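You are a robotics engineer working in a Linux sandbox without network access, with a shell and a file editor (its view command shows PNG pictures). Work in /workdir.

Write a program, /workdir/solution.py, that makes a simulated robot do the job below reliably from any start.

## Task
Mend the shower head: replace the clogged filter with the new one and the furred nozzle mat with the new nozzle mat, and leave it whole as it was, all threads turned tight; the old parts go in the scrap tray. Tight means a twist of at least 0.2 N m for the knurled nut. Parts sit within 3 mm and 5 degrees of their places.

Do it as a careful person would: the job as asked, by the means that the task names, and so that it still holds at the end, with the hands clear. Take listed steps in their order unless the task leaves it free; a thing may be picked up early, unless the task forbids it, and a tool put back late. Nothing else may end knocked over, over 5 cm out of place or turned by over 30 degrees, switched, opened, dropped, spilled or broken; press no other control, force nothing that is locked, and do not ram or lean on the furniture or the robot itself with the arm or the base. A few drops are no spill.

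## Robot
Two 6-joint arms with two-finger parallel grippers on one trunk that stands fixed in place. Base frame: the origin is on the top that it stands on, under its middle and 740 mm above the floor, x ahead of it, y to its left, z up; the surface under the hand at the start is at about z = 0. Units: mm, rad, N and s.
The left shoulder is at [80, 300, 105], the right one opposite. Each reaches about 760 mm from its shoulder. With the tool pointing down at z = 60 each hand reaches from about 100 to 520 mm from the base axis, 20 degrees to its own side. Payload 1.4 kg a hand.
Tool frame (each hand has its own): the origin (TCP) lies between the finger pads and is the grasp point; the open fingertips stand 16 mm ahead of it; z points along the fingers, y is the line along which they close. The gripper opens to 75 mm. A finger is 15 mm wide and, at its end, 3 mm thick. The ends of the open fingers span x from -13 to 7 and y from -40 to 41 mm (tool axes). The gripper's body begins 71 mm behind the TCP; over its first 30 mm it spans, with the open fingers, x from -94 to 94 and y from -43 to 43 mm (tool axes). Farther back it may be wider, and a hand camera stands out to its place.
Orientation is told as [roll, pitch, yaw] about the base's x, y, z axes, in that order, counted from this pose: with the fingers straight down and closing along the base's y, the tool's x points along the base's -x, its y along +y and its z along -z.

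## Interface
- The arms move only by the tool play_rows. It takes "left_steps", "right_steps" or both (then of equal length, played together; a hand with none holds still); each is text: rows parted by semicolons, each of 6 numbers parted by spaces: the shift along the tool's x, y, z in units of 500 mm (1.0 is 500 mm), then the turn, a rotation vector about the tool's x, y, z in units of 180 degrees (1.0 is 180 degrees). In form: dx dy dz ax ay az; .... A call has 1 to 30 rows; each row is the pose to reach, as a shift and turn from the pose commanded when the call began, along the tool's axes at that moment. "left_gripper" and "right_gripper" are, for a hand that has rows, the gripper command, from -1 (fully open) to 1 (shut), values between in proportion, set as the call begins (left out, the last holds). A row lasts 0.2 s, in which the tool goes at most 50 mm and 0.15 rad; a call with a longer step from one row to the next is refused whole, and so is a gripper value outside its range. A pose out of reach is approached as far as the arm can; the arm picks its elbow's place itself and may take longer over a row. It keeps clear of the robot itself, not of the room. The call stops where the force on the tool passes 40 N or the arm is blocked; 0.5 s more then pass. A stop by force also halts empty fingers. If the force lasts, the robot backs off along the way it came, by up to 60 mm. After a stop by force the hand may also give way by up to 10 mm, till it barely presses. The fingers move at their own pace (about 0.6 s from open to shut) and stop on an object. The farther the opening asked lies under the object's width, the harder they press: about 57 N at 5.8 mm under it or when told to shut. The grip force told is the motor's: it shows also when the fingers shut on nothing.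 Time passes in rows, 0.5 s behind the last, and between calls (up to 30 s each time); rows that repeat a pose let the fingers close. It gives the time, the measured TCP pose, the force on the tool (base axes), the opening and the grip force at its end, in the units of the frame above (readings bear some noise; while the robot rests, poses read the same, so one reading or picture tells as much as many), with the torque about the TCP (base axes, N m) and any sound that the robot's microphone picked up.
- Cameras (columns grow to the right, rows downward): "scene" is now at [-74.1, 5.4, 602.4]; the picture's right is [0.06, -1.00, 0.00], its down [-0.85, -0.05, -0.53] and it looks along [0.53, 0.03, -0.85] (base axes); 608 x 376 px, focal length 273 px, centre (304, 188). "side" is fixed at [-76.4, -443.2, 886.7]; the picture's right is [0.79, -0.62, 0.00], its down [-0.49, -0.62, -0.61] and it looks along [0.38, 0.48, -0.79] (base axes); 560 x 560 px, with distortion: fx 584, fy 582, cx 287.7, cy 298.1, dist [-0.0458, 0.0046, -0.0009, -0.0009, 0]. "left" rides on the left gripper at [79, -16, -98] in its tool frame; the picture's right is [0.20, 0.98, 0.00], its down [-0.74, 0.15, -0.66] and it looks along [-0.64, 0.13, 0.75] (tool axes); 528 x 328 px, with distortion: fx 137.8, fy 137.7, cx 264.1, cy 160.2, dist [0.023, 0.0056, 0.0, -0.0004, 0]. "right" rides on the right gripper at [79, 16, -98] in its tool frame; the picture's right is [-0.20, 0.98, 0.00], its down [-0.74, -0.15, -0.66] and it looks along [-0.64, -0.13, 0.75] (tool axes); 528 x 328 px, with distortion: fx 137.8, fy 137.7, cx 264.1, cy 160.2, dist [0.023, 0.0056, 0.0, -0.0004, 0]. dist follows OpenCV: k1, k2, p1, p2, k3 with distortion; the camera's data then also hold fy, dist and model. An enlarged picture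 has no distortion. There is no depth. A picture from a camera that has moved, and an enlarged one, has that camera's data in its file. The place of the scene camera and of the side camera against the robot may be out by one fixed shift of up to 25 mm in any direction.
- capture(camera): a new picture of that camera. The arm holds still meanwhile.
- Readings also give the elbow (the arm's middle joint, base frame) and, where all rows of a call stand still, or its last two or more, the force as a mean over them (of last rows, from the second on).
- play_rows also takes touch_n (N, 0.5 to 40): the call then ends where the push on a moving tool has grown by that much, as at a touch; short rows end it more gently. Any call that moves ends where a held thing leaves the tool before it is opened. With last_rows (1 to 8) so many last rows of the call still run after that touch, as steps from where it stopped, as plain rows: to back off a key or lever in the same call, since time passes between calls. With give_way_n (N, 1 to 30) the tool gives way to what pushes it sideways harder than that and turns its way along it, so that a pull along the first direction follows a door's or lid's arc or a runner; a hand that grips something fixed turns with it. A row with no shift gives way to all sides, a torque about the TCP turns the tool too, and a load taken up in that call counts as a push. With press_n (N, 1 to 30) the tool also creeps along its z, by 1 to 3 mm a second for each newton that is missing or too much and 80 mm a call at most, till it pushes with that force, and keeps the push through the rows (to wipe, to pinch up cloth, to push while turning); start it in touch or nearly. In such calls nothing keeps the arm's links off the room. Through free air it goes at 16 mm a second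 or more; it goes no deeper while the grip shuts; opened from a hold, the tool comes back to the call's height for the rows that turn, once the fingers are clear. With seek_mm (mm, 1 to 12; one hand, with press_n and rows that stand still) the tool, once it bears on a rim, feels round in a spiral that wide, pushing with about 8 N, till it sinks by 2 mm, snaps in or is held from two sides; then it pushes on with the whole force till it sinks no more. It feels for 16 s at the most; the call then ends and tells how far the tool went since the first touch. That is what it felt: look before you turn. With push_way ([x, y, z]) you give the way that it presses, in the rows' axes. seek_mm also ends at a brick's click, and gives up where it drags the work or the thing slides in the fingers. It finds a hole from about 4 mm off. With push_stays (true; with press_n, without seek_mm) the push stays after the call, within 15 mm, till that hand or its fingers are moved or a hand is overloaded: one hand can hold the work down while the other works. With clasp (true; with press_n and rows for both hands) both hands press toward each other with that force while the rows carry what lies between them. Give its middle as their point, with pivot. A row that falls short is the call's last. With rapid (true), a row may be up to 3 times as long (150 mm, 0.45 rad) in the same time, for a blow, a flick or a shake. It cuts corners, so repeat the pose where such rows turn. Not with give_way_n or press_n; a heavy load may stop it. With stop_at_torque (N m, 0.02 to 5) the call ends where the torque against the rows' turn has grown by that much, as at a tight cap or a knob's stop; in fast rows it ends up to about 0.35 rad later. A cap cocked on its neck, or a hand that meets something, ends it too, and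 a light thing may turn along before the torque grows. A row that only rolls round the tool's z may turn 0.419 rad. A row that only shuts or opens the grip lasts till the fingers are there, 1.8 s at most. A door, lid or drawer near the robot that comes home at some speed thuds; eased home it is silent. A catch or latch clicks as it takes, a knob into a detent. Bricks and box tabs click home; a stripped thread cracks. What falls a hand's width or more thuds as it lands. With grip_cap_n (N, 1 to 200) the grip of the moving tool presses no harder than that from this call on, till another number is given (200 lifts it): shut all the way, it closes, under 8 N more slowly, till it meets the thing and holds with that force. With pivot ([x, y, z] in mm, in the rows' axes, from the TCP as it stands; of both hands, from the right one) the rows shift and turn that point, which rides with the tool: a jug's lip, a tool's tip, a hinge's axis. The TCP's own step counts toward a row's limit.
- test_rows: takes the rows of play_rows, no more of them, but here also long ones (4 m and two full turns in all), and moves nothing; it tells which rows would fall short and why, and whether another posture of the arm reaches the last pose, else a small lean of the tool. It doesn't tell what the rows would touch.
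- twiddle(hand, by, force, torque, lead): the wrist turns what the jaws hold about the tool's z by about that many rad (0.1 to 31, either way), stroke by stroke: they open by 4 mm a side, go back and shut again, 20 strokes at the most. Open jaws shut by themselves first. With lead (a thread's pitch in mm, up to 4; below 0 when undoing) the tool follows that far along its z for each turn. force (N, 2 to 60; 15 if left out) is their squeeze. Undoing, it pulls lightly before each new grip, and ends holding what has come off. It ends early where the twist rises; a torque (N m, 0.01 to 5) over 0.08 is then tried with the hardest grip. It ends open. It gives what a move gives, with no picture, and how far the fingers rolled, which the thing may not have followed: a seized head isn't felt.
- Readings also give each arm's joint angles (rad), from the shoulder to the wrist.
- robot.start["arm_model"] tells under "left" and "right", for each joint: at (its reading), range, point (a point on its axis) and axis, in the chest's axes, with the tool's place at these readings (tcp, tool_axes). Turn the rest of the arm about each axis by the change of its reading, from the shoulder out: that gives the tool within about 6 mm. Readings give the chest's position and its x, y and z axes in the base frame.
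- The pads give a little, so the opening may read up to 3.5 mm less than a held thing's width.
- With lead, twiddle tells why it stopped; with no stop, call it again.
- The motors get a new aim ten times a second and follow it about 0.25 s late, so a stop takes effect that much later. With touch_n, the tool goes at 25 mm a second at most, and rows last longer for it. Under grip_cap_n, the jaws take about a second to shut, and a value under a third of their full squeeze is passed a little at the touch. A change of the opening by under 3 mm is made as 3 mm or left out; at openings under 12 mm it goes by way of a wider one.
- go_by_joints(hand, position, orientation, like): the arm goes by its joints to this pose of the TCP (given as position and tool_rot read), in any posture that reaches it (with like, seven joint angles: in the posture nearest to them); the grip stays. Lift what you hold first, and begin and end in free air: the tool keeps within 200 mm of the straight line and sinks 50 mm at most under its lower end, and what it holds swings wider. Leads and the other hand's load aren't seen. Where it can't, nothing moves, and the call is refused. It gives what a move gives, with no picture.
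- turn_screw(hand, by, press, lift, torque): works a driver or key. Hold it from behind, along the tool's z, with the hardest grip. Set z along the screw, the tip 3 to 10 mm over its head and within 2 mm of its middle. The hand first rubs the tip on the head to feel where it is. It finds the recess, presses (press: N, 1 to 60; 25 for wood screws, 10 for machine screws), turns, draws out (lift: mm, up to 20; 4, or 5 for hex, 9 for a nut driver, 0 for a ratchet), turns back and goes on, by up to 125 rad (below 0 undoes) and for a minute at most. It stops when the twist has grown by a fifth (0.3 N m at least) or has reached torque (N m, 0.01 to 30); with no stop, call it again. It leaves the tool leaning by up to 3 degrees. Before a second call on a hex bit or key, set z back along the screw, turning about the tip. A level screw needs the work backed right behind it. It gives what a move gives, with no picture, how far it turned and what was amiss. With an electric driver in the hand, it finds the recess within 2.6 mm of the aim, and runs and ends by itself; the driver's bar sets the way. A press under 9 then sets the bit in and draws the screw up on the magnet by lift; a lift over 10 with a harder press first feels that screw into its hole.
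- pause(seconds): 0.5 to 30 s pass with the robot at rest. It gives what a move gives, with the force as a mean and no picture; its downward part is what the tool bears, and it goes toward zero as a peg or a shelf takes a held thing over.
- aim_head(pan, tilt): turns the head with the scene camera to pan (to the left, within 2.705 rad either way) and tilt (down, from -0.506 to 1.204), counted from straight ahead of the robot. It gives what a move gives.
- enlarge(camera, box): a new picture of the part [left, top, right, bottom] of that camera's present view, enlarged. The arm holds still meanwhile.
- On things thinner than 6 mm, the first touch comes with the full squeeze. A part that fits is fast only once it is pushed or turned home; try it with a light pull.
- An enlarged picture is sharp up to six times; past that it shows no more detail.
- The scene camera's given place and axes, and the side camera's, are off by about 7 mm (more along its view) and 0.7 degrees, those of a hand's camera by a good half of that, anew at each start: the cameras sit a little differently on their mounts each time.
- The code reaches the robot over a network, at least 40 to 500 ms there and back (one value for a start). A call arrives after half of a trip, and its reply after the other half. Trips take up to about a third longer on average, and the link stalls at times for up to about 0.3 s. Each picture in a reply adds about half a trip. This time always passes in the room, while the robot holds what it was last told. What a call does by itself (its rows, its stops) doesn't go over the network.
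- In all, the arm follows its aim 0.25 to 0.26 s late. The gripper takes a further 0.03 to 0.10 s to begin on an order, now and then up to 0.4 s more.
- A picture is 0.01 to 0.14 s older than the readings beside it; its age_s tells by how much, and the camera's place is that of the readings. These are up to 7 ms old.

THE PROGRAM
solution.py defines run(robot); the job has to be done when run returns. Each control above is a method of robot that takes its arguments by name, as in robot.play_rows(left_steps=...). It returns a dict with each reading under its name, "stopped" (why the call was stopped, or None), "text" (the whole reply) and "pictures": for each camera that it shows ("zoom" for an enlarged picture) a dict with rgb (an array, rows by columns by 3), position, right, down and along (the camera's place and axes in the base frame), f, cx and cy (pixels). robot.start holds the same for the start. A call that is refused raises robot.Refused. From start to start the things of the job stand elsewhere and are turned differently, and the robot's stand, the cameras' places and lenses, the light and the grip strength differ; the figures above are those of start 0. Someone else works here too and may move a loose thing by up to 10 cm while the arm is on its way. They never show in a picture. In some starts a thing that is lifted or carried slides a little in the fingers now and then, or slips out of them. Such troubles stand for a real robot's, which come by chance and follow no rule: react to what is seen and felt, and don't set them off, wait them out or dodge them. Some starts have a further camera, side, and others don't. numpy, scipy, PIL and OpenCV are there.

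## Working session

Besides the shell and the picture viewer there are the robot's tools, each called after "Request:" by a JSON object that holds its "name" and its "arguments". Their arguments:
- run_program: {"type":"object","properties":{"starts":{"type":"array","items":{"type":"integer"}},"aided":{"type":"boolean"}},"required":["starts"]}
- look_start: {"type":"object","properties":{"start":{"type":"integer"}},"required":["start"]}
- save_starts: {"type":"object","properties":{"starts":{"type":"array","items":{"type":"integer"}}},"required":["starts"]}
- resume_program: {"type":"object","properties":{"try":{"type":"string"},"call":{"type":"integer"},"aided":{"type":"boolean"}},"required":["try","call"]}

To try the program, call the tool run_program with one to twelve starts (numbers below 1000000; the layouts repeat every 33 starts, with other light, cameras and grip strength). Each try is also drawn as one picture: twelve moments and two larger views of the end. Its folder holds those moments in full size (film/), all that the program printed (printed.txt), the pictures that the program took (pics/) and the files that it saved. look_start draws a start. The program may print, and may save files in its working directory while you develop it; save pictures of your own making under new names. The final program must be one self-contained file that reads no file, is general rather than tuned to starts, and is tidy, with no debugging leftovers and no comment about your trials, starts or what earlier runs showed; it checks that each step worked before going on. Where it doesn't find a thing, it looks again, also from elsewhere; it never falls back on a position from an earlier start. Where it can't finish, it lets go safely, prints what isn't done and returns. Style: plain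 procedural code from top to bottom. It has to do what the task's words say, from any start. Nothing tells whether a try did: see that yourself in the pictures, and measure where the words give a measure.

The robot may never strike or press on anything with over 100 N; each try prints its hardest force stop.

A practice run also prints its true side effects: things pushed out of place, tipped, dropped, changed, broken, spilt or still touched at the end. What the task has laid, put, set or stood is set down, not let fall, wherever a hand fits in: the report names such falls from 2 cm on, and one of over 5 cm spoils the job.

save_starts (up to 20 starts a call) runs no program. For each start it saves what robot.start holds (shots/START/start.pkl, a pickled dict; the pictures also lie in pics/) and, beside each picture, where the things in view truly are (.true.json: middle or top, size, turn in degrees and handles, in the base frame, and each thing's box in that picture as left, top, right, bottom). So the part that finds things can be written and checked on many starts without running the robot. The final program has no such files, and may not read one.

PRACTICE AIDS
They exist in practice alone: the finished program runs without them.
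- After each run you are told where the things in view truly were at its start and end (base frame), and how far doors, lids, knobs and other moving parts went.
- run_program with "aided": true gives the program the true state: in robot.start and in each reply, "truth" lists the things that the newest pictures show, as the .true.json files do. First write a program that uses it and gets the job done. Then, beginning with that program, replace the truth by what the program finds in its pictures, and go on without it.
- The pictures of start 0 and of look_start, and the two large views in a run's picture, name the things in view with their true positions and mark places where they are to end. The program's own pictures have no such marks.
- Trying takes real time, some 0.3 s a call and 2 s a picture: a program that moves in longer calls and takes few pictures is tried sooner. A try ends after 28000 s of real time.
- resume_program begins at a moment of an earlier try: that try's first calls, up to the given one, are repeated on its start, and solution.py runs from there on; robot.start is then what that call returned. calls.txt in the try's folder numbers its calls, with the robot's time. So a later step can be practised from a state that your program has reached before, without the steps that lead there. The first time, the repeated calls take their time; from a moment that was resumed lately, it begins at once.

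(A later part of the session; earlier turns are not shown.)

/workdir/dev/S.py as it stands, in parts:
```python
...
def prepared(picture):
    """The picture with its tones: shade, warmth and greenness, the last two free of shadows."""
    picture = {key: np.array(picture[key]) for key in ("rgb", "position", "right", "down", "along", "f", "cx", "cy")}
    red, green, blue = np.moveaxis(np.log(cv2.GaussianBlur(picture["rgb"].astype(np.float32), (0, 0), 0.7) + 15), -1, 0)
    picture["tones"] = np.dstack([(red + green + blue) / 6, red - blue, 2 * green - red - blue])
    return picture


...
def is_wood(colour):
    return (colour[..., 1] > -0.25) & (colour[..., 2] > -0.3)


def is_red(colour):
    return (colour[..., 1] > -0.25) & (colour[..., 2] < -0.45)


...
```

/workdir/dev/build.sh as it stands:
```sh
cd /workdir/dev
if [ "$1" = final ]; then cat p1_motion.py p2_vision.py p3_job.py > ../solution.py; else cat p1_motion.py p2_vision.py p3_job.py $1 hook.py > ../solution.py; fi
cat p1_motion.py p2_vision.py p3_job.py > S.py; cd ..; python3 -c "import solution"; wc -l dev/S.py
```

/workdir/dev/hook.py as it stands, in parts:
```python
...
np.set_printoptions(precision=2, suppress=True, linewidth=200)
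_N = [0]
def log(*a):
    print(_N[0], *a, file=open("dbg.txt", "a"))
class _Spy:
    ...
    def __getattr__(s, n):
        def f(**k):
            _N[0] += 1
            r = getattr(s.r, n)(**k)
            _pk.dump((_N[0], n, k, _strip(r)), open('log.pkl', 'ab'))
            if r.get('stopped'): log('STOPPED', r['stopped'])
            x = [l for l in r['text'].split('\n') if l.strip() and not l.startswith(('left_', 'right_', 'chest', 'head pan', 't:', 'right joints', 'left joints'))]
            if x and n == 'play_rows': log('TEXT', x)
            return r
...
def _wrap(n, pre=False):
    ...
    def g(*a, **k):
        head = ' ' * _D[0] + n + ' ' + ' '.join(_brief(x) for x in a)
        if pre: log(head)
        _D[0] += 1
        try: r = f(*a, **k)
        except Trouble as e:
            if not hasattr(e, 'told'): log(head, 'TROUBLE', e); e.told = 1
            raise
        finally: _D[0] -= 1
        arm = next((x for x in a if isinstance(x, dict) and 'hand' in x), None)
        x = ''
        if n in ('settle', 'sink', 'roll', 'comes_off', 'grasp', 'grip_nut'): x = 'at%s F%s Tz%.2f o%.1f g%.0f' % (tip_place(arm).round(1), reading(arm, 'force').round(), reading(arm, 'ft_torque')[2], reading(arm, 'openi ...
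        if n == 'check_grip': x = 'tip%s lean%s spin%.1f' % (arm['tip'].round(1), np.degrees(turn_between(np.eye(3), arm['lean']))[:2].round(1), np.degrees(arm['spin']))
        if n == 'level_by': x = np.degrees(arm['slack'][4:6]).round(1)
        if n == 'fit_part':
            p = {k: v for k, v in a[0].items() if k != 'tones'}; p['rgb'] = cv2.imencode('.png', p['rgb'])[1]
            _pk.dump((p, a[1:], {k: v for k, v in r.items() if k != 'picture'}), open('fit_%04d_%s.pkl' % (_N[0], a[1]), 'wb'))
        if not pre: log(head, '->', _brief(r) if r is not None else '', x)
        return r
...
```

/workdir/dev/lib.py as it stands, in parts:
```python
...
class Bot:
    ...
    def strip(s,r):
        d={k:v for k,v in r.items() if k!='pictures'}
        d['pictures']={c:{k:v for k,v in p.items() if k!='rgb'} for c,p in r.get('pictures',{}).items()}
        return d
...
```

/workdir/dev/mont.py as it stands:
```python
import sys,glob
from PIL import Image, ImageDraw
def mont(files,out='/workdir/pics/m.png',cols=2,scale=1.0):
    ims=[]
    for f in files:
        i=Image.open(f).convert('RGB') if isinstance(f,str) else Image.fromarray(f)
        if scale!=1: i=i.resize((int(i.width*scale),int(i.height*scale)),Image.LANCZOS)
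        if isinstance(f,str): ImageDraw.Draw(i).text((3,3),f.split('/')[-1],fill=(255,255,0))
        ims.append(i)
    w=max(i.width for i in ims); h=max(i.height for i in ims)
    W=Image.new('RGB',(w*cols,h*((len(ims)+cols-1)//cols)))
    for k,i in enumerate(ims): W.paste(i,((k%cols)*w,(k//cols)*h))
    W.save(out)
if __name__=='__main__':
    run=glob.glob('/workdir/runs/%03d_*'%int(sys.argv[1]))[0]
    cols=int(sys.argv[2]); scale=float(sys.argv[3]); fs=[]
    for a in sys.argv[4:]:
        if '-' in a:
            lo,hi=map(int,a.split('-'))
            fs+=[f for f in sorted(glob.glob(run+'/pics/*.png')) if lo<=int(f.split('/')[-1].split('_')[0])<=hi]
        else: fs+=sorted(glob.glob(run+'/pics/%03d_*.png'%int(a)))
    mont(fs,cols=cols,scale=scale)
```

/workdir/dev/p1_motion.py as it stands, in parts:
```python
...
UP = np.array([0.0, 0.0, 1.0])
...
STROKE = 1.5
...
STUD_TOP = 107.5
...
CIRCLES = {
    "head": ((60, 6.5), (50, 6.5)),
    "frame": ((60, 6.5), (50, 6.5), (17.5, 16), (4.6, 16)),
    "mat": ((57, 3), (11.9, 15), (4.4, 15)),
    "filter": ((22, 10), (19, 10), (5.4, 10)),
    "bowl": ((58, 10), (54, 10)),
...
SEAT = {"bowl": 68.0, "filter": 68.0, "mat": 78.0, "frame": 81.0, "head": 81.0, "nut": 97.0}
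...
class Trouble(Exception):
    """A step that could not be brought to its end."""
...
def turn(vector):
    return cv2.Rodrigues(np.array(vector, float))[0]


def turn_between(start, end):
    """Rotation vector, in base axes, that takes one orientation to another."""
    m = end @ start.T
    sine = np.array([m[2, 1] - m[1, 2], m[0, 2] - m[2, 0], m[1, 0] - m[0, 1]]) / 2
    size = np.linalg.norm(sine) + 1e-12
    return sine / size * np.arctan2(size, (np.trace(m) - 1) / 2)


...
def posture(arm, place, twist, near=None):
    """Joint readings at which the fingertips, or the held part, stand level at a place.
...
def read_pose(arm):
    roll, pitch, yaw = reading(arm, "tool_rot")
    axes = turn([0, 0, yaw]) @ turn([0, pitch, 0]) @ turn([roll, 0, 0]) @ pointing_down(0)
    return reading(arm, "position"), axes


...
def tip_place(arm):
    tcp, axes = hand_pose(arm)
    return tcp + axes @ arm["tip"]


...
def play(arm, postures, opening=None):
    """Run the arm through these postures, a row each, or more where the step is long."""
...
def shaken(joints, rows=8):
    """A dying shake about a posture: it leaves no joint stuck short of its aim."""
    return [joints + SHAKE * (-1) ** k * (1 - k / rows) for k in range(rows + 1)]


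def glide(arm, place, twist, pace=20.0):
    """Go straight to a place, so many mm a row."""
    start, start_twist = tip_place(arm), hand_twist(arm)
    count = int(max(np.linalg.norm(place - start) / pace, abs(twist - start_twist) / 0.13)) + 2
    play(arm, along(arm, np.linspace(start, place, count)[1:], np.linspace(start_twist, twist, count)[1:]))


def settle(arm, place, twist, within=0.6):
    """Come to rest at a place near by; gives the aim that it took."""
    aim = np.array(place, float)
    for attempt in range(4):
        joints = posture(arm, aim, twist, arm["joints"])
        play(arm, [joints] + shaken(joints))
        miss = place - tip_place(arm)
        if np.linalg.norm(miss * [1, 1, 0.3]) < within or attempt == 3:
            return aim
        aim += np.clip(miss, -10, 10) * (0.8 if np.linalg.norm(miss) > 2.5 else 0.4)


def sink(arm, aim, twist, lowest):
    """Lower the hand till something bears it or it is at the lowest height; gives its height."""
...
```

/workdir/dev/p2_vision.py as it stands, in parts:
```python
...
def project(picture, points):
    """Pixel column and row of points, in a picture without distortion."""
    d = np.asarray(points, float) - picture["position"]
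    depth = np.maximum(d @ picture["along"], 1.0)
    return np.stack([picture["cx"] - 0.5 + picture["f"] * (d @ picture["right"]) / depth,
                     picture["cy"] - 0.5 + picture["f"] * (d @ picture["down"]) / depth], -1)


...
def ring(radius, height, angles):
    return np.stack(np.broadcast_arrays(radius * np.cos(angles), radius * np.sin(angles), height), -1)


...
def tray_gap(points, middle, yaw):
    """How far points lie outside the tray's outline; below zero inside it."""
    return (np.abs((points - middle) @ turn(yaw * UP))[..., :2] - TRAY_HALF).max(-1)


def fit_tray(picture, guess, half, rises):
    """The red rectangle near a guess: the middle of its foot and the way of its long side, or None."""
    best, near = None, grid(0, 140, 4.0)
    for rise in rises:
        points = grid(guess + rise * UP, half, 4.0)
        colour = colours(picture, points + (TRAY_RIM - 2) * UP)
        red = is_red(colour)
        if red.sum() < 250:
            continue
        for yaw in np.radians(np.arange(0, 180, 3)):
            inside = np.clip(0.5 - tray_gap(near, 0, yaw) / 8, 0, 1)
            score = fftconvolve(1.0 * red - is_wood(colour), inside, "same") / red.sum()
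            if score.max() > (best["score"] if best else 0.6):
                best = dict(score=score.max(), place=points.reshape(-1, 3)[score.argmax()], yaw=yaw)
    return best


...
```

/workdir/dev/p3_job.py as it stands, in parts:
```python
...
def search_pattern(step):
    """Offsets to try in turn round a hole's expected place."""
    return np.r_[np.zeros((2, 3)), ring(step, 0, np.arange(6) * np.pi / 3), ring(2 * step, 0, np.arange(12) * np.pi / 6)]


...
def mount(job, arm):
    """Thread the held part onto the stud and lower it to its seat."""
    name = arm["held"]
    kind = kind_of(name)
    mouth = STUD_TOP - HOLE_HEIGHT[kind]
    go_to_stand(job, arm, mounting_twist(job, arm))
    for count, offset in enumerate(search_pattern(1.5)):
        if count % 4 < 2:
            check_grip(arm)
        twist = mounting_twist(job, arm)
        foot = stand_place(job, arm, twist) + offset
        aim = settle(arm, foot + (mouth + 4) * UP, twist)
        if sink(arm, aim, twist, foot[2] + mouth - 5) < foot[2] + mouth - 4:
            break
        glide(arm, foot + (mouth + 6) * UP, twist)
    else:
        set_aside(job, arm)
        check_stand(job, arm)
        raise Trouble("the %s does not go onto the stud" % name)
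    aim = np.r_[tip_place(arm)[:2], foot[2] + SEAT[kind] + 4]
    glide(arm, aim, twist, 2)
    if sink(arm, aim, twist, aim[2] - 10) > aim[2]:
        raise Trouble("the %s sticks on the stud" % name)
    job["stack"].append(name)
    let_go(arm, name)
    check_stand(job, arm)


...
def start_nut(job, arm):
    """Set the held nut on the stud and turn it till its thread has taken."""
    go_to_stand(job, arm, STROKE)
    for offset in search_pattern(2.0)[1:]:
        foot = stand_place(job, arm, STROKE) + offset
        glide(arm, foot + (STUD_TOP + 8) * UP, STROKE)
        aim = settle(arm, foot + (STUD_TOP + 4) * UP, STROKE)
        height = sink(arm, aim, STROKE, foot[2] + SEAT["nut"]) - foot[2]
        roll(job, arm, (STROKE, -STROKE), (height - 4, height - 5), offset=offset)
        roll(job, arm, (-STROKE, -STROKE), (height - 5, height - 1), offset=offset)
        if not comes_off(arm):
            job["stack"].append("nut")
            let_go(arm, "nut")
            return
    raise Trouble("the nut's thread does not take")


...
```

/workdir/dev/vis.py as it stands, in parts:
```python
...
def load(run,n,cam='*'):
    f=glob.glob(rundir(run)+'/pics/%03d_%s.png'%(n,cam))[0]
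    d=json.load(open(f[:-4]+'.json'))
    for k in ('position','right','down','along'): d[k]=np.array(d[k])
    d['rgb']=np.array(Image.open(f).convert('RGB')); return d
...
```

```bash
cd /workdir/dev; wc -l p1_motion.py p2_vision.py p3_job.py; python3 - <<'E'
s=open('hook.py').read()
s=s.replace('''            if r.get('stopped')''','''            for t in r.get('truth', []):
                if 'centre' in t and 'leaf' not in t['name']:
                    v = [int(x) for x in (*t['centre'], t['yaw'], t['tilt'])]
                    if _T.get(t['name']) != v: _T[t['name']] = v; log('      TRUTH', t['name'], v)
            if r.get('stopped')''').replace('_N = [0]','_N = [0]; _T = {}')
open('hook.py','w').write(s)
E
sh build.sh
```

```text
  237 p1_motion.py
  254 p2_vision.py
  625 p3_job.py
 1116 total
1116 dev/S.py
```

Request:
{"name": "run_program", "arguments": {"starts": [36,34], "aided": true}}

```text
start 36: the program ran to its end; ended at 905 s after 452 calls; force stops 0; side effects: rose old filter is still touched; picture: runs/016_start36/film.png
truly, at the start (base frame, mm): new filter middle [135.0, -82.0, 5.0], turned 80.0 degrees; new nozzle mat middle [223.0, 136.0, 8.0], turned -60.0 degrees; face frame middle [251.0, -65.0, 89.0], turned -93.0 degrees; knurled nut middle [251.0, -65.0, 105.0], turned -93.0 degrees; furred nozzle mat middle [251.0, -65.0, 85.0], turned -93.0 degrees; scrap tray top [252.0, -285.0, 4.0], turned -85.0 degrees; scrap tray middle [252.0, -285.0, 13.0], turned -85.0 degrees; shower head leaflet middle [553.0, -57.0, 133.0], turned -105.0 degrees
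truly, at the end (base frame, mm): new filter middle [135.0, -82.0, 5.0], turned 80.0 degrees; new nozzle mat middle [223.0, 136.0, 8.0], turned -60.0 degrees; face frame middle [72.0, -507.0, 8.0], turned 135.0 degrees; knurled nut middle [428.0, -393.0, 8.0], turned -92.0 degrees; clogged filter middle [256.0, -336.0, 153.0], turned -79.0 degrees; furred nozzle mat middle [249.0, -264.0, 12.0], turned -58.0 degrees; scrap tray top [252.0, -285.0, 4.0], turned -85.0 degrees; scrap tray middle [252.0, -285.0, 13.0], turned -85.0 degrees; shower head leaflet middle [553.0, -57.0, 133.0], turned -105.0 degrees
Not done: the tray does not stay in one place

start 34: the program ran to its end; ended at 966 s after 459 calls; force stops 0; side effects: none; picture: runs/016_start34/film.png
truly, at the start (base frame, mm): new filter middle [152.0, 23.0, 5.0], turned -28.0 degrees; new nozzle mat middle [190.0, 147.0, 8.0], turned -169.0 degrees; face frame middle [293.0, -29.0, 89.0], turned -93.0 degrees; knurled nut middle [293.0, -29.0, 105.0], turned -93.0 degrees; furred nozzle mat middle [293.0, -29.0, 85.0], turned -93.0 degrees; scrap tray top [238.0, -202.0, 4.0], turned -117.0 degrees; shower head leaflet middle [534.0, -134.0, 133.0], turned -84.0 degrees; scrap tray middle [238.0, -202.0, 13.0], turned -117.0 degrees
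truly, at the end (base frame, mm): new filter middle [293.0, -29.0, 73.0], turned -98.0 degrees; new nozzle mat middle [293.0, -29.0, 85.0], turned 144.0 degrees; face frame middle [293.0, -29.0, 89.0], turned -95.0 degrees; knurled nut middle [293.0, -29.0, 105.0], turned 75.0 degrees; clogged filter middle [267.0, -153.0, 9.0], turned 3.0 degrees; furred nozzle mat middle [229.0, -223.0, 12.0], turned -116.0 degrees; scrap tray top [238.0, -202.0, 4.0], turned -117.0 degrees; scrap tray middle [238.0, -202.0, 13.0], turned -117.0 degrees; shower head leaflet middle [534.0, -134.0, 133.0], turned -84.0 degrees
```

```bash
cd /workdir; wc -l runs/016_start34/dbg.txt; grep -v "settle\|comes_off\|roll \|best_twist\|level_by\|TRUTH knurled\|check_stand\|move_part" runs/016_start34/dbg.txt | sed 's/  */ /g; s/\[ /[/g; s/fit_part pic//' | cut -c1-130 | head -120
```

```text
402 runs/016_start34/dbg.txt
1 TRUTH new filter [152, 23, 5, -28, 0]
1 TRUTH new nozzle mat [190, 147, 8, -169, 0]
1 TRUTH face frame [293, -29, 89, -93, 0]
1 TRUTH furred nozzle mat [293, -29, 85, -93, 0]
1 TRUTH scrap tray [238, -202, 13, -117, 0]
9 lens_shift ((pic ([253.8 340.5 166.4] arr) 26.2) (pic ([253.8 340.4 166.4] arr) 45.2) (pic ([253.8 340.2 166.4] arr) 75.1)) -> [
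19 lens_shift ((pic ([252.9 -338. 164.6] arr) 26.2) (pic ([252.9 -338.1 164.6] arr) 45.2) (pic ([252.9 -338.1 164.6] arr) 75.1)) -
20 find (head)
21 spot head pic -> [292. -20. 0.] 
23  head [292. -20. 81.] 60 20 -> fit[293.9 -43.9 80.8] tilt[-2.1 1.7] 0.75 
25  head [303.4 -31.9 79.4] 16 8 -> fit[305.4 -32.1 79.3] tilt[-0.3 -0.1] 0.77 
27  head [303.4 -31.9 79.4] 16 8 -> fit[305.4 -32.6 79.8] tilt[-1. 0.8] 0.82 
29  head [303.4 -31.9 79.4] 16 8 -> fit[307.7 -30.5 78.9] tilt[-0.2 -1. ] 0.74 
29 find (tray new mat new filter)
31 fit_tray pic [200. 0. 0.] 700 (-8) -> {0.87 [252. -212. -8.] 1.10} 
31 spot new mat pic -> [196. 148. 0.] 
31 spot new filter pic -> [162. 22. 0.] 
32 take_off R nut
35  head [307.3 -30.2 78.9] 12 8 -> fit[306.8 -30. 78.9] tilt[-0.7 -0.4] 0.73 
35 frame_yaw fit[306.8 -30. 78.9] tilt[-0.7 -0.4] 0.73 -> 1.99 
131 set_aside R
132 free_spot nut (R) -> [304. -412. 0.] 
134  nut [301.8 -411.8 42.7] 12 8 -> fit[302.3 -412.6 43.2] tilt[-0.9 -0.7] 0.89 
134 check_grip R -> 1.03 tip[1. -0.8 18. ] lean[0. 0.] spin0.0
144 sink R [304. -412. 18.] 1.50 -30.00 -> -0.86 at[304.2 -412. -0.6] F[-1. -0. 2.] Tz0.04 o25.5 g54
146 take_off R frame
149  frame [306.8 -30. 78.9] 12 8 -> fit[306.2 -29.6 79. ] tilt[-0.4 -0.2] 0.70 
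154 TRUTH face frame [293, -29, 89, -88, 0]
154 grasp R frame [306.2 -29.6 79. ] -1.20 -> at[307.5 -29.7 87. ] F[0. -0. 0.] Tz0.02 o32.6 g54
155 TRUTH face frame [292, -30, 122, -88, 0]
155 TRUTH furred nozzle mat [293, -29, 86, -93, 0]
155 set_aside R
156 free_spot frame (R) -> [248. -504. 0.] 
157 TRUTH face frame [236, -481, 54, -179, 0]
158 TRUTH face frame [235, -498, 54, 178, 0]
159  frame [248. -501.9 43.6] 12 8 -> fit[248.5 -500. 43.5] tilt[0. 0.7] 0.62 
159 frame_yaw fit[248.5 -500. 43.5] tilt[0. 0.7] 0.62 -> 0.44 
159 check_grip R -> 1.88 tip[2.3 -0.4 24.6] lean[0.4 -0. ] spin140.8
160 TRUTH face frame [234, -502, 29, 177, 0]
161 TRUTH face frame [234, -503, 27, 177, 1]
162 TRUTH face frame [234, -503, 24, 177, 0]
163 TRUTH face frame [234, -503, 21, 177, 0]
164 TRUTH face frame [234, -503, 18, 177, 0]
165 TRUTH face frame [234, -503, 15, 177, 0]
166 TRUTH face frame [234, -503, 11, 177, 1]
167 TRUTH face frame [234, -503, 9, 177, 1]
170 sink R [248. -504. 18.] -1.20 -30.00 -> -2.28 at[246.9 -505.1 -2. ] F[-1. 2. 1.] Tz0.03 o32.6 g54
171 TRUTH face frame [234, -503, 8, 177, 0]
172 take_off R old mat
176  mat [306.2 -29.6 76. ] 12 8 -> fit[305.9 -30.2 76.4] tilt[-0.4 -0.1] 0.77 
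180 TRUTH furred nozzle mat [293, -29, 86, -94, 0]
181 TRUTH furred nozzle mat [293, -29, 86, -92, 0]
181 grasp R old mat [305.9 -30.2 76.4] -1.20 -> at[306.2 -28.7 81.6] F[0. 1. 1.] Tz-0.02 o22.1 g54
182 TRUTH furred nozzle mat [292, -31, 122, -92, 0]
182 scrap R
183 TRUTH furred nozzle mat [229, -229, 53, -119, 1]
184  mat [243.3 -230.7 43.4] 12 8 -> fit[242.2 -230.4 43.8] tilt[-0.6 -0.4] 0.75 
184 check_grip R -> 1.19 tip[1.4 -0.6 21. ] lean[0. -0.5] spin401.2
185 TRUTH furred nozzle mat [229, -229, 54, -119, 1]
185 fit_tray pic [252. -212. -0.] 260 arr -> {0.75 [252. -204. -4.] 1.05} 
186 TRUTH furred nozzle mat [228, -225, 53, -117, 0]
187  mat [240. -225. 43.6] 12 8 -> fit[240.7 -224.6 43.5] tilt[-0.3 -0.1] 0.76 
187 check_grip R -> 0.78 tip[1.2 0.2 21.1] lean[-0.3 -0.7] spin146.7
188 fit_tray pic [252. -204. -0.] 260 arr -> {0.72 [252. -204. -4.] 1.05} 
189 TRUTH furred nozzle mat [228, -224, 28, -116, 0]
190 TRUTH furred nozzle mat [229, -224, 25, -116, 0]
191 TRUTH furred nozzle mat [229, -224, 22, -116, 0]
192 TRUTH furred nozzle mat [229, -224, 18, -116, 0]
193 TRUTH furred nozzle mat [230, -223, 17, -116, 0]
194 TRUTH furred nozzle mat [230, -223, 13, -116, 0]
195 TRUTH furred nozzle mat [229, -224, 12, -116, 0]
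197 sink R [241.5 -222.2 18. ] -1.19 -30.00 -> 2.23 at[242.3 -224.2 2.2] F[-0. 0. 3.] Tz-0.04 o22.1 g54
198 TRUTH furred nozzle mat [229, -223, 12, -116, 0]
199 take_off R old filter
202 TRUTH clogged filter [293, -29, 73, -93, 0]
202  bowl [305.9 -30.2 66.4] 12 8 -> fit[306.8 -29.9 65.9] tilt[-0.5 -0.4] 0.92 
207 grasp R old filter [306.8 -29.9 65.9] -1.20 -> at[307.8 -29.9 67.2] F[1. 1. 0.] Tz0.00 o40.8 g54
208 TRUTH clogged filter [293, -30, 122, -92, 0]
208 scrap R
209 TRUTH clogged filter [270, -145, 133, -145, 0]
210  filter [284.6 -149.1 124.5] 12 8 -> fit[284.4 -147.2 124.4] tilt[0.5 -0.2] 0.58 
210 check_grip R -> 1.91 tip[2.4 0.2 18.1] lean[0. 0.] spin146.7
211 fit_tray pic [252. -204. -0.] 260 arr -> 
211 find (tray)
212 TRUTH clogged filter [240, -340, 157, -83, 5]
213 fit_tray pic [200. 0. 0.] 700 (-8) -> {0.73 [252. -212. -8.] 1.10} 
214 TRUTH clogged filter [269, -157, 132, -49, 1]
215  filter [280.5 -157.8 124.3] 12 8 -> fit[280.6 -158.1 125.1] tilt[-0.5 0.5] 0.65 
215 check_grip R -> 0.86 tip[2.4 -0. 17.3] lean[0. 0.] spin146.7
216 fit_tray pic [252. -212. -0.] 260 arr -> {0.73 [248. -204. -4.] 1.05} 
217 TRUTH clogged filter [269, -147, 131, 3, 1]
218  filter [279.6 -149.3 125.3] 12 8 -> fit[280.9 -148.1 123.1] tilt[-0.4 2. ] 0.56 
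218 check_grip R -> 2.84 tip[0.9 -1. 19.5] lean[0. 0.] spin146.7
219 fit_tray pic [248. -204. -0.] 260 arr -> {0.74 [248. -208. 0.] 1.05} 
220 TRUTH clogged filter [267, -152, 32, 3, 2]
221 TRUTH clogged filter [267, -152, 29, 3, 2]
222 TRUTH clogged filter [267, -152, 26, 3, 2]
223 TRUTH clogged filter [267, -153, 24, 3, 2]
224 TRUTH clogged filter [268, -152, 21, 3, 2]
225 TRUTH clogged filter [267, -153, 19, 3, 2]
227 sink R [279.5 -153.4 22. ] 0.69 -26.00 -> 10.00 at[279.8 -153.6 10.4] F[1. 1. 1.] Tz0.03 o40.5 g53
228 TRUTH clogged filter [267, -153, 9, 3, 0]
232  bowl [306.8 -29.9 65.9] 12 8 -> fit[305.7 -28.9 66.1] tilt[-0.5 -0.3] 0.93 
232 pick_up R new filter
235  filter [162. 22. 0.] 60 20 -> fit[163.4 20.4 2.4] tilt[0.1 0.1] 0.95 
237  filter [163.5 20. 2.4] 25 20 -> fit[164.8 21.8 -0.2] tilt[-0.2 -0.7] 0.82 
242 TRUTH new filter [154, 22, 5, -27, 0]
242 grasp R new filter [163.5 22.1 -0. ] -0.40 -> at[164.5 22.4 1.8] F[-0. -0. 2.] Tz-0.02 o41.8 g54
243 TRUTH new filter [154, 21, 25, -27, 1]
244  filter [163.7 20.6 20.3] 12 8 -> fit[162.5 18.7 21.1] tilt[-2.6 1.7] 0.73 
244 check_grip R -> 2.44 tip[2.8 -0.4 17.3] lean[0. 0.] spin146.7
244 mount R
245 TRUTH new filter [294, -31, 133, -97, 2]
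246  filter [306.6 -31.2 126.7] 12 8 -> fit[307. -31.9 126.2] tilt[0.6 1.8] 0.69 
246 check_grip R -> 0.98 tip[2.2 -0.9 17.9] lean[0. 0.] spin146.7
247 TRUTH new filter [295, -30, 116, -97, 1]
248 TRUTH new filter [293, -29, 114, -97, 1]
249 TRUTH new filter [295, -28, 116, -97, 1]
250 TRUTH new filter [294, -28, 115, -97, 1]
251 TRUTH new filter [293, -29, 113, -97, 1]
```

```bash
cd /workdir; grep "fit_tray" runs/016_start36/dbg.txt | sed 's/  */ /g; s/\[ /[/g' | cut -c1-130 | head -8; grep "roll .*(1.50 -1.50)" runs/016_start34/dbg.txt | grep -v "o[45][0-9]" | sed 's/.*F\[/[/; s/  */ /g' | tr '\n' ';'
```

```text
31 fit_tray pic [200. 0. 0.] 700 (-8) -> {0.89 [248. -296. -8.] 1.68} 
185 fit_tray pic [248. -296. -0.] 260 arr -> 
187 fit_tray pic [200. 0. 0.] 700 (-8) -> {0.89 [248. -292. -8.] 1.68} 
190 fit_tray pic [248. -292. -0.] 260 arr -> {0.65 [248. -288. 0.] 1.68} 
215 fit_tray pic [248. -288. 0.] 260 arr -> 
217 fit_tray pic [200. 0. 0.] 700 (-8) -> {0.73 [248. -296. -8.] 1.62} 
220 fit_tray pic [248. -296. -0.] 260 arr -> 
222 fit_tray pic [200. 0. 0.] 700 (-8) -> {0.72 [248. -296. -8.] 1.68} 
[7. 5. 4.] Tz0.09 o25.8 g54;[6. 4. 3.] Tz0.08 o25.8 g54;[2. 3. 3.] Tz0.07 o25.8 g54;[-0. -2. 0.] Tz0.08 o25.5 g54;[5. 4. 3.] Tz0.01 o25.5 g54;[-1. -0. 0.] Tz0.07 o25.8 g53;[2. 5. 3.] Tz0.08 o25.8 g54;[3. 2. 2.] Tz0.10 o25.8 g54;[6. 4. 3.] Tz0.01 o25.5 g54;[1. 2. 1.] Tz0.07 o25.5 g54;[3. 4. 2.] Tz0.05 o25.5 g54;[1. 2. 0.] Tz0.10 o25.8 g54;[3. 4. 2.] Tz0.39 o25.5 g54;[-3. -1. 0.] Tz0.42 o25.5 g54;[4. 3. 2.] Tz0.49 o25.5 g53;
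```

```bash
cd /workdir; cat > dev/lg.py <<'E'
import sys,re,glob
# lg.py RUN START from to [regex] [-v regex]
run,start,lo,hi=map(int,sys.argv[1:5]); inc=sys.argv[5] if len(sys.argv)>5 else '.'; exc=sys.argv[6] if len(sys.argv)>6 else 'best_twist|level_by|check_stand|move_part|lens_shift|frame_yaw'
L=[l for l in open('/workdir/runs/%03d_start%d/dbg.txt'%(run,start)) if l[0].isdigit() and lo<=int(l.split()[0])<=hi and re.search(inc,l) and not re.search(exc,l)]
for i,l in enumerate(L):
    if 'TRUTH' in l and i+1<len(L) and 'TRUTH' in L[i+1] and l.split('[')[0].split()[1:]==L[i+1].split('[')[0].split()[1:] and inc!='TRUTH': continue
    l=re.sub(r'\s+',' ',l).replace('[ ','[').replace(' ]',']').replace('fit_part pic ','').replace('TRUTH','T'); l=re.sub(r'(\d)\.(?=[ \]])',r'\1',l)
    print(l[:150])
E
python3 dev/lg.py 16 34 250 352 'sink|TRUTH|settle|check_grip|fit_part|comes'; cd dev; python3 mont.py 16 3 0.8 211 216 188 2>&1 | tail -1; ls ../runs/016_start34/pics | head -3;  ls ../runs/016_start34/pics | wc -l
```

```text
250 T new filter [294, -28, 115, -97, 1] 
250 settle R [305.7 -28.9 109.6] -1.20 -> [305.3 -28.1 110.8] at[305.1 -28.9 108.7] F[-4 -3 -2] Tz-0.04 o41.8 g54 
253 T new filter [293, -29, 106, -97, 1] 
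253 sink R [305.3 -28.1 110.8] -1.20 100.64 -> 99.47 at[305 -29.5 99.5] F[1 1 0] Tz-0.01 o41.8 g54 
256 T new filter [293, -29, 73, -97, 1] 
258 sink R [305 -29.5 70.1] -1.20 60.14 -> 66.28 at[304.4 -28.8 66.9] F[2 2 3] Tz0.03 o41.8 g54 
259 T new filter [293, -29, 73, -97, 0] 
263 bowl [305.7 -28.9 66.1] 12 8 -> fit[305.9 -29.3 65.9] tilt[-0.4 -0.3] 0.93 
266 mat [196 148 0] 60 20 -> fit[200.1 147.3 -0.1] tilt[0.1 -0.6] 0.86 
268 mat [197.6 146.5 0.3] 25 20 -> fit[198.4 146.5 0.1] tilt[-0.1 -0.2] 0.86 
273 settle R [197.6 147.1 5.7] -1.20 1.00 -> [196.9 147.4 5.4] at[197.1 146.5 4.4] F[2 3 1] Tz0.00 o42.8 g0 
275 T new nozzle mat [191, 147, 34, -169, 1] 
276 mat [198 146.8 24.6] 12 8 -> fit[199.1 146.7 26.8] tilt[0.6 0] 0.73 
276 check_grip R -> 2.46 tip[-0.6 -0.2 19.3] lean[-0.2 0.1] spin34.5 
277 T new nozzle mat [291, -29, 133, 147, 1] 
278 mat [304.6 -30.6 122.7] 12 8 -> fit[304.2 -30.2 122.4] tilt[0.5 -0.2] 0.71 
278 check_grip R -> 0.63 tip[-0 -0.2 19.6] lean[-0.3 0.3] spin94.4 
280 T new nozzle mat [294, -29, 119, 147, 0] 
280 settle R [306.4 -29.5 109.4] -1.54 -> [305.9 -27.4 111.7] at[306.6 -29.1 108.9] F[-0 -1 -1] Tz-0.03 o22.8 g54 
284 T new nozzle mat [294, -29, 108, 147, 0] 
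284 sink R [305.9 -27.4 111.7] -1.54 100.39 -> 98.43 at[306.2 -29.1 98.4] F[1 0 -0] Tz-0.01 o22.8 g54 
286 T new nozzle mat [293, -30, 86, 147, 1] 
289 sink R [306.2 -29.1 79.9] -1.54 69.89 -> 76.13 at[306.8 -29.8 76.2] F[0 1 1] Tz0.04 o22.8 g54 
290 T new nozzle mat [293, -29, 86, 147, 0] 
294 mat [305.9 -29.3 75.9] 12 8 -> fit[305.8 -29.7 77.1] tilt[-0.3 0] 0.71 
297 frame [246.9 -505.1 -0] 60 20 -> fit[246.9 -505.1 -2.5] tilt[0.2 0.6] 0.68 
299 frame [249.5 -506.4 -2.4] 25 20 -> fit[249.9 -505.2 -2.6] tilt[-0.2 0.2] 0.69 
306 T face frame [233, -503, 8, 177, 0] 
306 settle R [250.4 -504.2 6.1] -1.20 1.00 -> [249.6 -502.8 6.3] at[250.1 -503.5 5.6] F[0 -0 0] Tz-0.01 o54.1 g0 
308 T face frame [234, -504, 29, 178, 0] 
309 frame [250.9 -504.4 18] 12 8 -> fit[250.7 -504.2 19.3] tilt[-0.1 0.6] 0.66 
309 check_grip R -> 1.26 tip[0.5 -0.3 23.3] lean[0.1 -0.4] spin141.6 
311 T face frame [293, -34, 133, -94, 2] 
312 frame [305.3 -32.7 123.2] 12 8 -> fit[305.7 -33 123] tilt[0.9 -1.2] 0.58 
312 check_grip R -> 0.51 tip[0.1 -0.4 23.5] lean[0.3 -0.4] spin141.2 
316 T face frame [294, -29, 108, -93, 1] 
316 settle R [305.9 -29.8 98.6] -1.31 -> [305 -27.8 101.6] at[306.1 -29.2 98] F[-0 0 0] Tz-0.01 o33.0 g54 
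320 T face frame [293, -29, 97, -93, 1] 
320 sink R [305 -27.8 101.6] -1.31 89.56 -> 87.31 at[305.8 -29.8 87.3] F[1 1 -1] Tz0.00 o33.0 g54 
321 T face frame [293, -30, 93, -93, 1] 
325 sink R [305.8 -29.8 84.1] -1.31 74.06 -> 82.23 at[306.5 -30.5 82.7] F[1 2 0] Tz-0.03 o33.0 g54 
326 T new nozzle mat [293, -29, 85, 147, 0] 
326 T face frame [293, -29, 89, -93, 0] 
330 frame [305.8 -29.7 80.1] 12 8 -> fit[306.7 -29.5 78.7] tilt[-0.4 0] 0.64 
333 nut [304.2 -412 -0] 60 20 -> fit[306.5 -410 3.3] tilt[1 0.3] 1.00 
335 nut [306.5 -410 3.3] 25 20 -> fit[307.1 -409.2 1.6] tilt[1.2 0.1] 1.00 
342 settle R [307.1 -409.2 4.1] -1.20 1.00 -> [306.4 -407.8 4.7] at[307 -409.5 3.9] F[-1 0 0] Tz-0.01 o46.9 g0 
344 T knurled nut [293, -412, 29, -99, 0] 
345 nut [306.6 -410.3 22.9] 12 8 -> fit[306.8 -412.2 20.1] tilt[-0.5 -0.3] 0.88 
345 check_grip R -> 3.44 tip[-1.4 0.3 21.3] lean[0 0] spin141.2 
351 T knurled nut [292, -27, 118, 127, 1] 
351 settle R [304.8 -31.8 110.1] 1.50 -> [304.4 -30.6 112.4] at[304.3 -31.7 110] F[1 1 0] Tz0.00 o25.8 g53 
352 T knurled nut [292, -27, 116, 127, 1] 
ValueError: max() iterable argument is empty
000_left.json
000_left.png
000_right.json
112
```

View /workdir/pics/m.png

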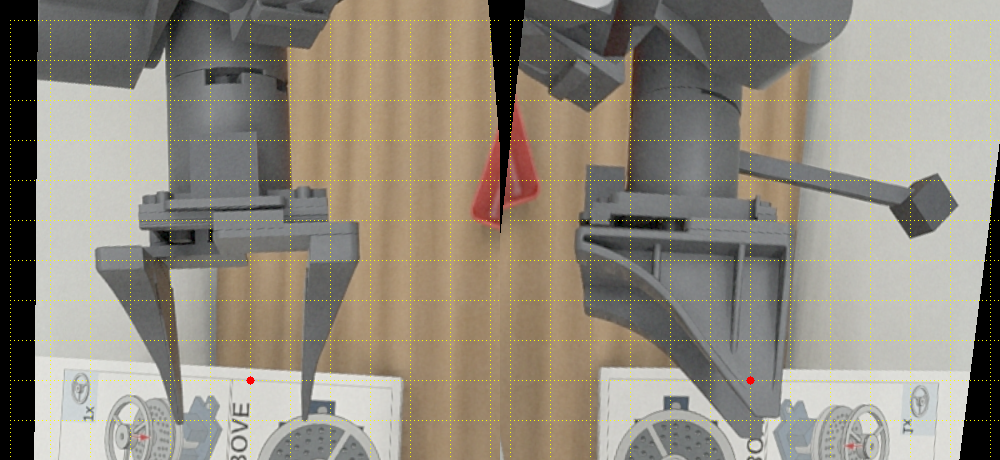

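```bash
cd /workdir/dev
ls ../runs/016_start34/pics | sed -n '7,12p'; head -c 300 ../runs/016_start34/pics/*zoom.json | head -20 | cut -c1-300; cat > pc.py <<'E'
import pickle,glob,sys,numpy as np,cv2
from mont import mont
def calls(run,start):
    f=open('/workdir/runs/%03d_start%d/log.pkl'%(run,start),'rb'); L=[]
    while 1:
        try: L.append(pickle.load(f))
        except EOFError: return L
def fitfile(f):
    p,a,r=pickle.load(open(f,'rb')); p['rgb']=cv2.imdecode(p['rgb'],1); return p,a,r
def fits(run,start,n): return fitfile(glob.glob('/workdir/runs/%03d_start%d/fit_%04d_*.pkl'%(run,start,n))[0])
def drawn(p,a,r):
    import S
    im=p['rgb'].copy()
    if r and 'axes' in r:
        for rad,h in S.CIRCLES[a[0]]:
            for u in S.project(p,r['place']+S.ring(rad,h,np.arange(0,6.28,.12))@r['axes'].T): cv2.circle(im,u.round().astype(int).tolist(),0,(0,255,0),2)
    elif r:
        for u in S.project(p,r['place']+np.array([[x,y,25] for x in(-100,100) for y in (-80,80)])@S.turn(r['yaw']*S.UP).T): cv2.circle(im,u.round().astype(int).tolist(),3,(0,255,0),-1)
    return im
if __name__=='__main__':
    run,start,cols=map(int,sys.argv[1:4]); L=[]
    for a in sys.argv[5:]:
        if ':' in a: start,a=a.split(':'); start=int(start)
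        try: L.append(drawn(*fits(run,start,int(a))))
        except IndexError: L+=glob.glob('/workdir/runs/%03d_start%d/pics/%03d_*.png'%(run,start,int(a)))
    mont(L,cols=cols,scale=float(sys.argv[4]))
E
ls ../runs/016_start34/pics/*.png | sed 's/.*\///' | tr '\n' ' ' | cut -c1-700
```

```text
000_side.json
000_side.png
006_zoom.json
006_zoom.png
008_zoom.json
008_zoom.png
==> ../runs/016_start34/pics/006_zoom.json <==
{"position": [179.1, 309.3, 264.3], "right": [-0.3992, 0.9169, -0.0026], "down": [0.6897, 0.3021, 0.6581], "along": [0.6042, 0.2609, -0.7529], "f": 619.6, "cx": 264.2, "cy": 288.0, "age_s": 0.027}
==> ../runs/016_start34/pics/008_zoom.json <==
{"position": [179.1, 309.2, 264.3], "right": [-0.3981, 0.9174, -0.0019], "down": [0.6901, 0.3008, 0.6582], "along": [0.6045, 0.2607, -0.7527], "f": 619.6, "cx": 264.2, "cy": 288.0, "age_s": 0.024}
==> ../runs/016_start34/pics/010_zoom.json <==
{"position": [179.1, 309.1, 264.3], "right": [-0.3978, 0.9175, -0.002], "down": [0.6903, 0.3007, 0.6581], "along": [0.6044, 0.2604, -0.7529], "f": 619.6, "cx": 264.2, "cy": 288.0, "age_s": 0.032}
==> ../runs/016_start34/pics/017_zoom.json <==
{"position": [178.5, -306.4, 262.7], "right": [0.391, 0.9203, 0.0015], "down": [0.6908, -0.2946, 0.6604], "along": [0.6082, -0.2572, -0.7509], "f": 619.6, "cx": 264.2, "cy": 288.0, "age_s": 0.041}
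==> ../runs/016_start34/pics/019_zoom.json <==
{"position": [178.5, -306.5, 262.7], "right": [0.3916, 0.9201, 0.0016], "down": [0.6906, -0.2951, 0.6604], "along": [0.608, -0.2575, -0.751], "f": 619.6, "cx": 264.2, "cy": 288.0, "age_s": 0.049}
==> ../runs/016_start34/pics/021_zoom.json <==
{"position": [178.5, -306.5, 262.7], "right": [0.392, 0.92, 0.0016], "down": [0.6905, -0.2954, 0.6604], "along": [0.608, -0.2577, -0.751], "f": 619.6, "cx": 264.2, "cy": 288.0, "age_s": 0.056}
==> ../runs/016_start34/pics/027_zoom.json <==
{"position": [223.0, -80.9, 252.3], "right": [-0.6214, 0.7833, 0.0178], "down": [0.5546, 0.4236, 0.7162], "along": [0.5534, 0.4549, -0.6977], "f": 261.2, "cx": 254.1, "cy": 292.6, "age_s": 0.03}
==> ../runs/016_start34/pics/029_zoom.json <==
{"position": [231.0, -87.5, 238.1], "right": [-0.591, 0.8067, -0.0047], "down": [0.6082, 0.4492, 0.6544], "along": [0.53, 0.3839, -0.7561], "f": 312.4, "cx": 255.1, "cy": 294.6, "age_s": 0.045}
==> ../runs/016_start34/pics/032_zoom.json <==
{"position": [342.8, -106.4, 235.3], "right": [-0.8489, -0.5263, 0.0488], "down": [-0.3809, 0.6732, 0.6338], "along": [-0.3665, 0.5194, -0.7719], "f": 313.7, "cx": 255.1, "cy": 285.4, "age_s": 0.029}
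==> ../runs/016_start34/pics/035_zoom.json <==
{"position": [246.2, 24.6, 232.6], "right": [0.7573, 0.6505, -0.0575], "down": [0.5175, -0.5441, 0.6604], "along": [0.3983, -0.5299, -0.7487], "f": 311.8, "cx": 254.1, "cy": 285.7, "age_s": 0.044}
000_left.png 000_right.png 000_scene.png 000_side.png 006_zoom.png 008_zoom.png 010_zoom.png 017_zoom.png 019_zoom.png 021_zoom.png 024_scene.png 027_zoom.png 029_zoom.png 032_zoom.png 035_zoom.png 038_scene.png 039_scene.png 043_zoom.png 165_scene.png 167_zoom.png 183_zoom.png 191_scene.png 194_zoom.png 212_zoom.png 221_zoom.png 222_zoom.png 224_zoom.png 225_zoom.png 240_zoom.png 249_zoom.png 250_zoom.png 252_scene.png 254_zoom.png 255_zoom.png 257_zoom.png 258_zoom.png 272_zoom.png 275_zoom.png 277_zoom.png 285_zoom.png 287_zoom.png 305_zoom.png 308_zoom.png 310_zoom.png 319_zoom.png 321_zoom.png 338_zoom.png 341_zoom.png 343_zoom.png 354_zoom.png 357_zoom.png 376_zoom.png 379_zoom.png 381
```

```bash
cd /workdir/dev; cat > t14.py <<'E'
from S import *
import json
from PIL import Image
from mont import mont
def pic(run,start,n,cam='zoom'):
    f='/workdir/runs/%03d_start%d/pics/%03d_%s'%(run,start,n,cam); d=json.load(open(f+'.json')); d['rgb']=np.array(Image.open(f+'.png').convert('RGB')); return prepared(d)
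if __name__=='__main__':
  L=[]
  for n in (222,250):
    p=pic(16,34,n); t=p['tones'].reshape(-1,3); c=p['tones']-np.median(t[(t[:,1]>.3)&(t[:,2]>-.25)],0)
    L+=[p['rgb'],(np.dstack([is_red(c),is_wood(c),0*is_red(c)])*255).astype(np.uint8)]
  mont(L,cols=4,scale=.7)
E
python3 t14.py
```

```text
(no output)
```

View /workdir/pics/m.png

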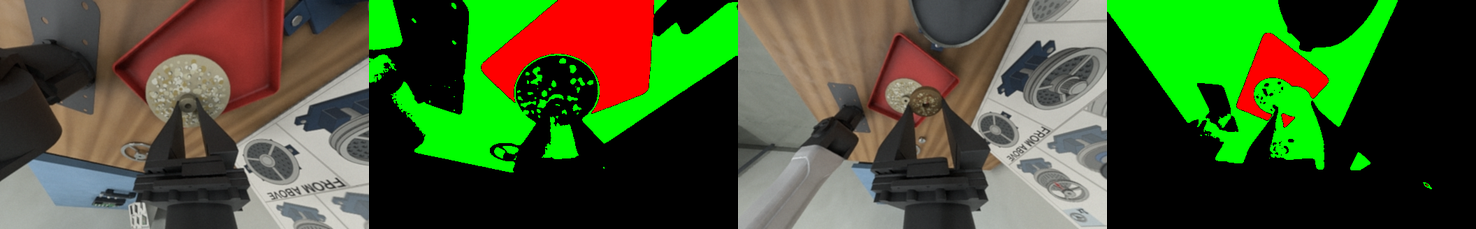

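```bash
cd /workdir/dev; cat > t15.py <<'E'
import re,sys,numpy as np
np.set_printoptions(precision=1,suppress=True,linewidth=200)
for st in map(int,sys.argv[2:]):
    k=0
    for l in open('../runs/%03d_start%d/dbg.txt'%(int(sys.argv[1]),st)):
        if ' settle ' in l:
            v=[np.array(x.split(),float) for x in re.findall(r'\[([^\]]*)\]',l)]
            if k%4==0: print(l.split()[0],l.split(']')[1].split()[0],v[1]-v[2],v[0]-v[2],end=' | ')
            k+=1
    print()
E
python3 t15.py 16 34 36; python3 lg.py 16 34 30 135 'comes' | awk '{print $5,$8,$11}' | tr '\n' ';'; python3 lg.py 16 34 352 365
```

```text
38 -1.50 [-0.3  0.   1.7] [-0.3  0.   1.7] | 69 -1.50 [0.1 0.7 1.1] [0.1 0.7 1.1] | 97 -1.50 [-0.5  0.1  0.8] [-0.5  0.1  0.8] | 127 -1.50 [-0.2  1.5  0.9] [-0.1  0.9  0.4] | 241 -0.40 [-0.8 -0.2 -0.1] [-0.8 -0.2 -0.1] | 306 -1.20 [-0.5  0.7  0.7] [ 0.3 -0.7  0.5] | 367 1.50 [-1.1  1.   1.3] [-0.8  0.1  0.4] | 392 1.50 [-0.7  1.5  0.5] [ 0.3 -0.1 -1.5] | 417 1.50 [-1.7  0.8  1. ] [-0.4 -0.5  0.1] | 445 1.50 [-1.3  1.7  2.2] [-0.2 -0.9  0.6] | 
40 -1.50 [0.9 1.  0.7] [0.3 0.9 0.3] | 68 -1.50 [0.2 0.  0. ] [0.2 0.  0. ] | 96 -1.50 [ 1.  -0.3  0.8] [ 1.  -0.3  0.8] | 125 -1.50 [ 1.  -0.1  1.3] [ 1.  -0.1  1.3] | 
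False 97.8] 2];False 100.3] 5];False 101.7] 3];False 101.8] 4];False 100.5] 1];False 102.5] 2];False 102.1] 3];False 102.8] 2];False 102.8] 2];False 103] 4];False 103.7] 2];False 104] -0];True 113.2] 0];356 T knurled nut [292, -27, 116, 127, 2] 
356 sink R [304.4 -30.6 112.4] 1.50 95.58 -> 107.56 at[304.6 -32.5 107.9] F[-0 -1 -1] Tz-0.01 o25.8 g55 
357 T knurled nut [293, -29, 112, -44, 0] 
357 roll R (1.50 -1.50) (104.97 103.97) -> at[306.6 -28.8 102.8] F[7 5 4] Tz0.09 o25.8 g54 
358 T knurled nut [293, -29, 112, -45, 0] 
358 roll R (-1.50 -1.50) (103.97 107.97) -> at[306.4 -29.1 102.7] F[-2 0 -3] Tz0.05 o25.8 g55 
360 comes_off R -> False at[306.5 -28.8 102.8] F[-3 0 -1] Tz0.02 o25.8 g54 
362 tighten R 
364 roll R (-1.49 1.50) (129.65 106.00) -> at[306.5 -35.8 102.3] F[-3 -5 -3] Tz-0.06 o49.6 g0 
```

```bash
cd /workdir/dev; cat > ed.py <<'E'
import re
def sub(f,a,b,n=1):
    s=open('/workdir/dev/'+f).read(); assert s.count(a)>=1,('missing',f,a[:60]); assert n==0 or s.count(a)==n,('count',s.count(a),a[:60]); open('/workdir/dev/'+f,'w').write(s.replace(a,b))
def fn(f,name,new):
    s=open('/workdir/dev/'+f).read(); m=re.search(r'^def %s\(.*?(?=\n\n\n|\n*\Z)'%name,s,re.S|re.M); assert m,name
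    open('/workdir/dev/'+f,'w').write(s[:m.start()]+new.strip('\n')+s[m.end():] if new else s[:m.start()]+s[m.end()+3:])
M,V,J='p1_motion.py','p2_vision.py','p3_job.py'
E
python3 - <<'E'
from ed import *
fn(M,'settle','''
def settle(arm, place, twist, within=0.6):
    """Come to rest at a place near by. A lasting miss is put down to the aim and taken out of it."""
    joints = posture(arm, place, twist, arm["joints"])
    for _ in range(4):
        play(arm, [joints] + shaken(joints))
        miss = place - tip_place(arm)
        (aim, aim_axes), (tcp, axes) = arm["aim"], read_pose(arm)
        if np.linalg.norm(miss * [1, 1, 0.3]) < within:
            return
        share = 0.8 if np.linalg.norm(miss) > 2.5 else 0.4
        arm["aim"] = aim + share * (tcp - aim), turn(share * turn_between(aim_axes, axes)) @ aim_axes
''')
sub(V,'''            inside = np.clip(0.5 - tray_gap(near, 0, yaw) / 8, 0, 1)
            score = fftconvolve(1.0 * red - is_wood(colour), inside, "same") / red.sum()
''','''            gap = tray_gap(near, 0, yaw)
            inside = np.clip(0.5 - gap / 6, 0, 1)
            score = fftconvolve(red, inside, "same") - fftconvolve(is_wood(colour), inside * (gap > -12), "same")
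            score /= red.sum()
''')
sub(J,'''        aim = settle(arm, foot + (mouth + 4) * UP, twist)
        if sink(arm, aim, twist, foot[2] + mouth - 5) < foot[2] + mouth - 4:''','''        settle(arm, foot + (mouth + 5) * UP, twist)
        if sink(arm, foot + (mouth + 5) * UP, twist, foot[2] + mouth - 5) < foot[2] + mouth - 4:''')
sub(J,'''    aim = np.r_[tip_place(arm)[:2], foot[2] + SEAT[kind] + 4]
    glide(arm, aim, twist, 2)
    if sink(arm, aim, twist, aim[2] - 10) > aim[2]:
        raise Trouble("the %s sticks on the stud" % name)
''','''    seat = np.r_[tip_place(arm)[:2], foot[2] + SEAT[kind]]
    for offset in search_pattern(1.5)[1:]:
        glide(arm, seat + offset + 7 * UP, twist, 2)
        play(arm, shaken(arm["joints"], 4))
        if sink(arm, seat + offset + 7 * UP, twist, seat[2] - 6) < seat[2] + 2.2:
            break
''')
sub(J,'''        aim = settle(arm, foot + (STUD_TOP + 4) * UP, STROKE)
        height = sink(arm, aim, STROKE,''','''        settle(arm, foot + (STUD_TOP + 5) * UP, STROKE)
        height = sink(arm, foot + (STUD_TOP + 5) * UP, STROKE,''')
sub('hook.py',"if n == 'fit_part':","if n in ('fit_part', 'fit_tray'):")
sub('hook.py',"{k: v for k, v in r.items() if k != 'picture'}), open('fit_%04d_%s.pkl' % (_N[0], a[1])","r and {k: v for k, v in r.items() if k != 'picture'}), open('fit_%04d_%s.pkl' % (_N[0], a[1] if n == 'fit_part' else 'tray')")
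E
sh build.sh
```

```text
1121 dev/S.py
```

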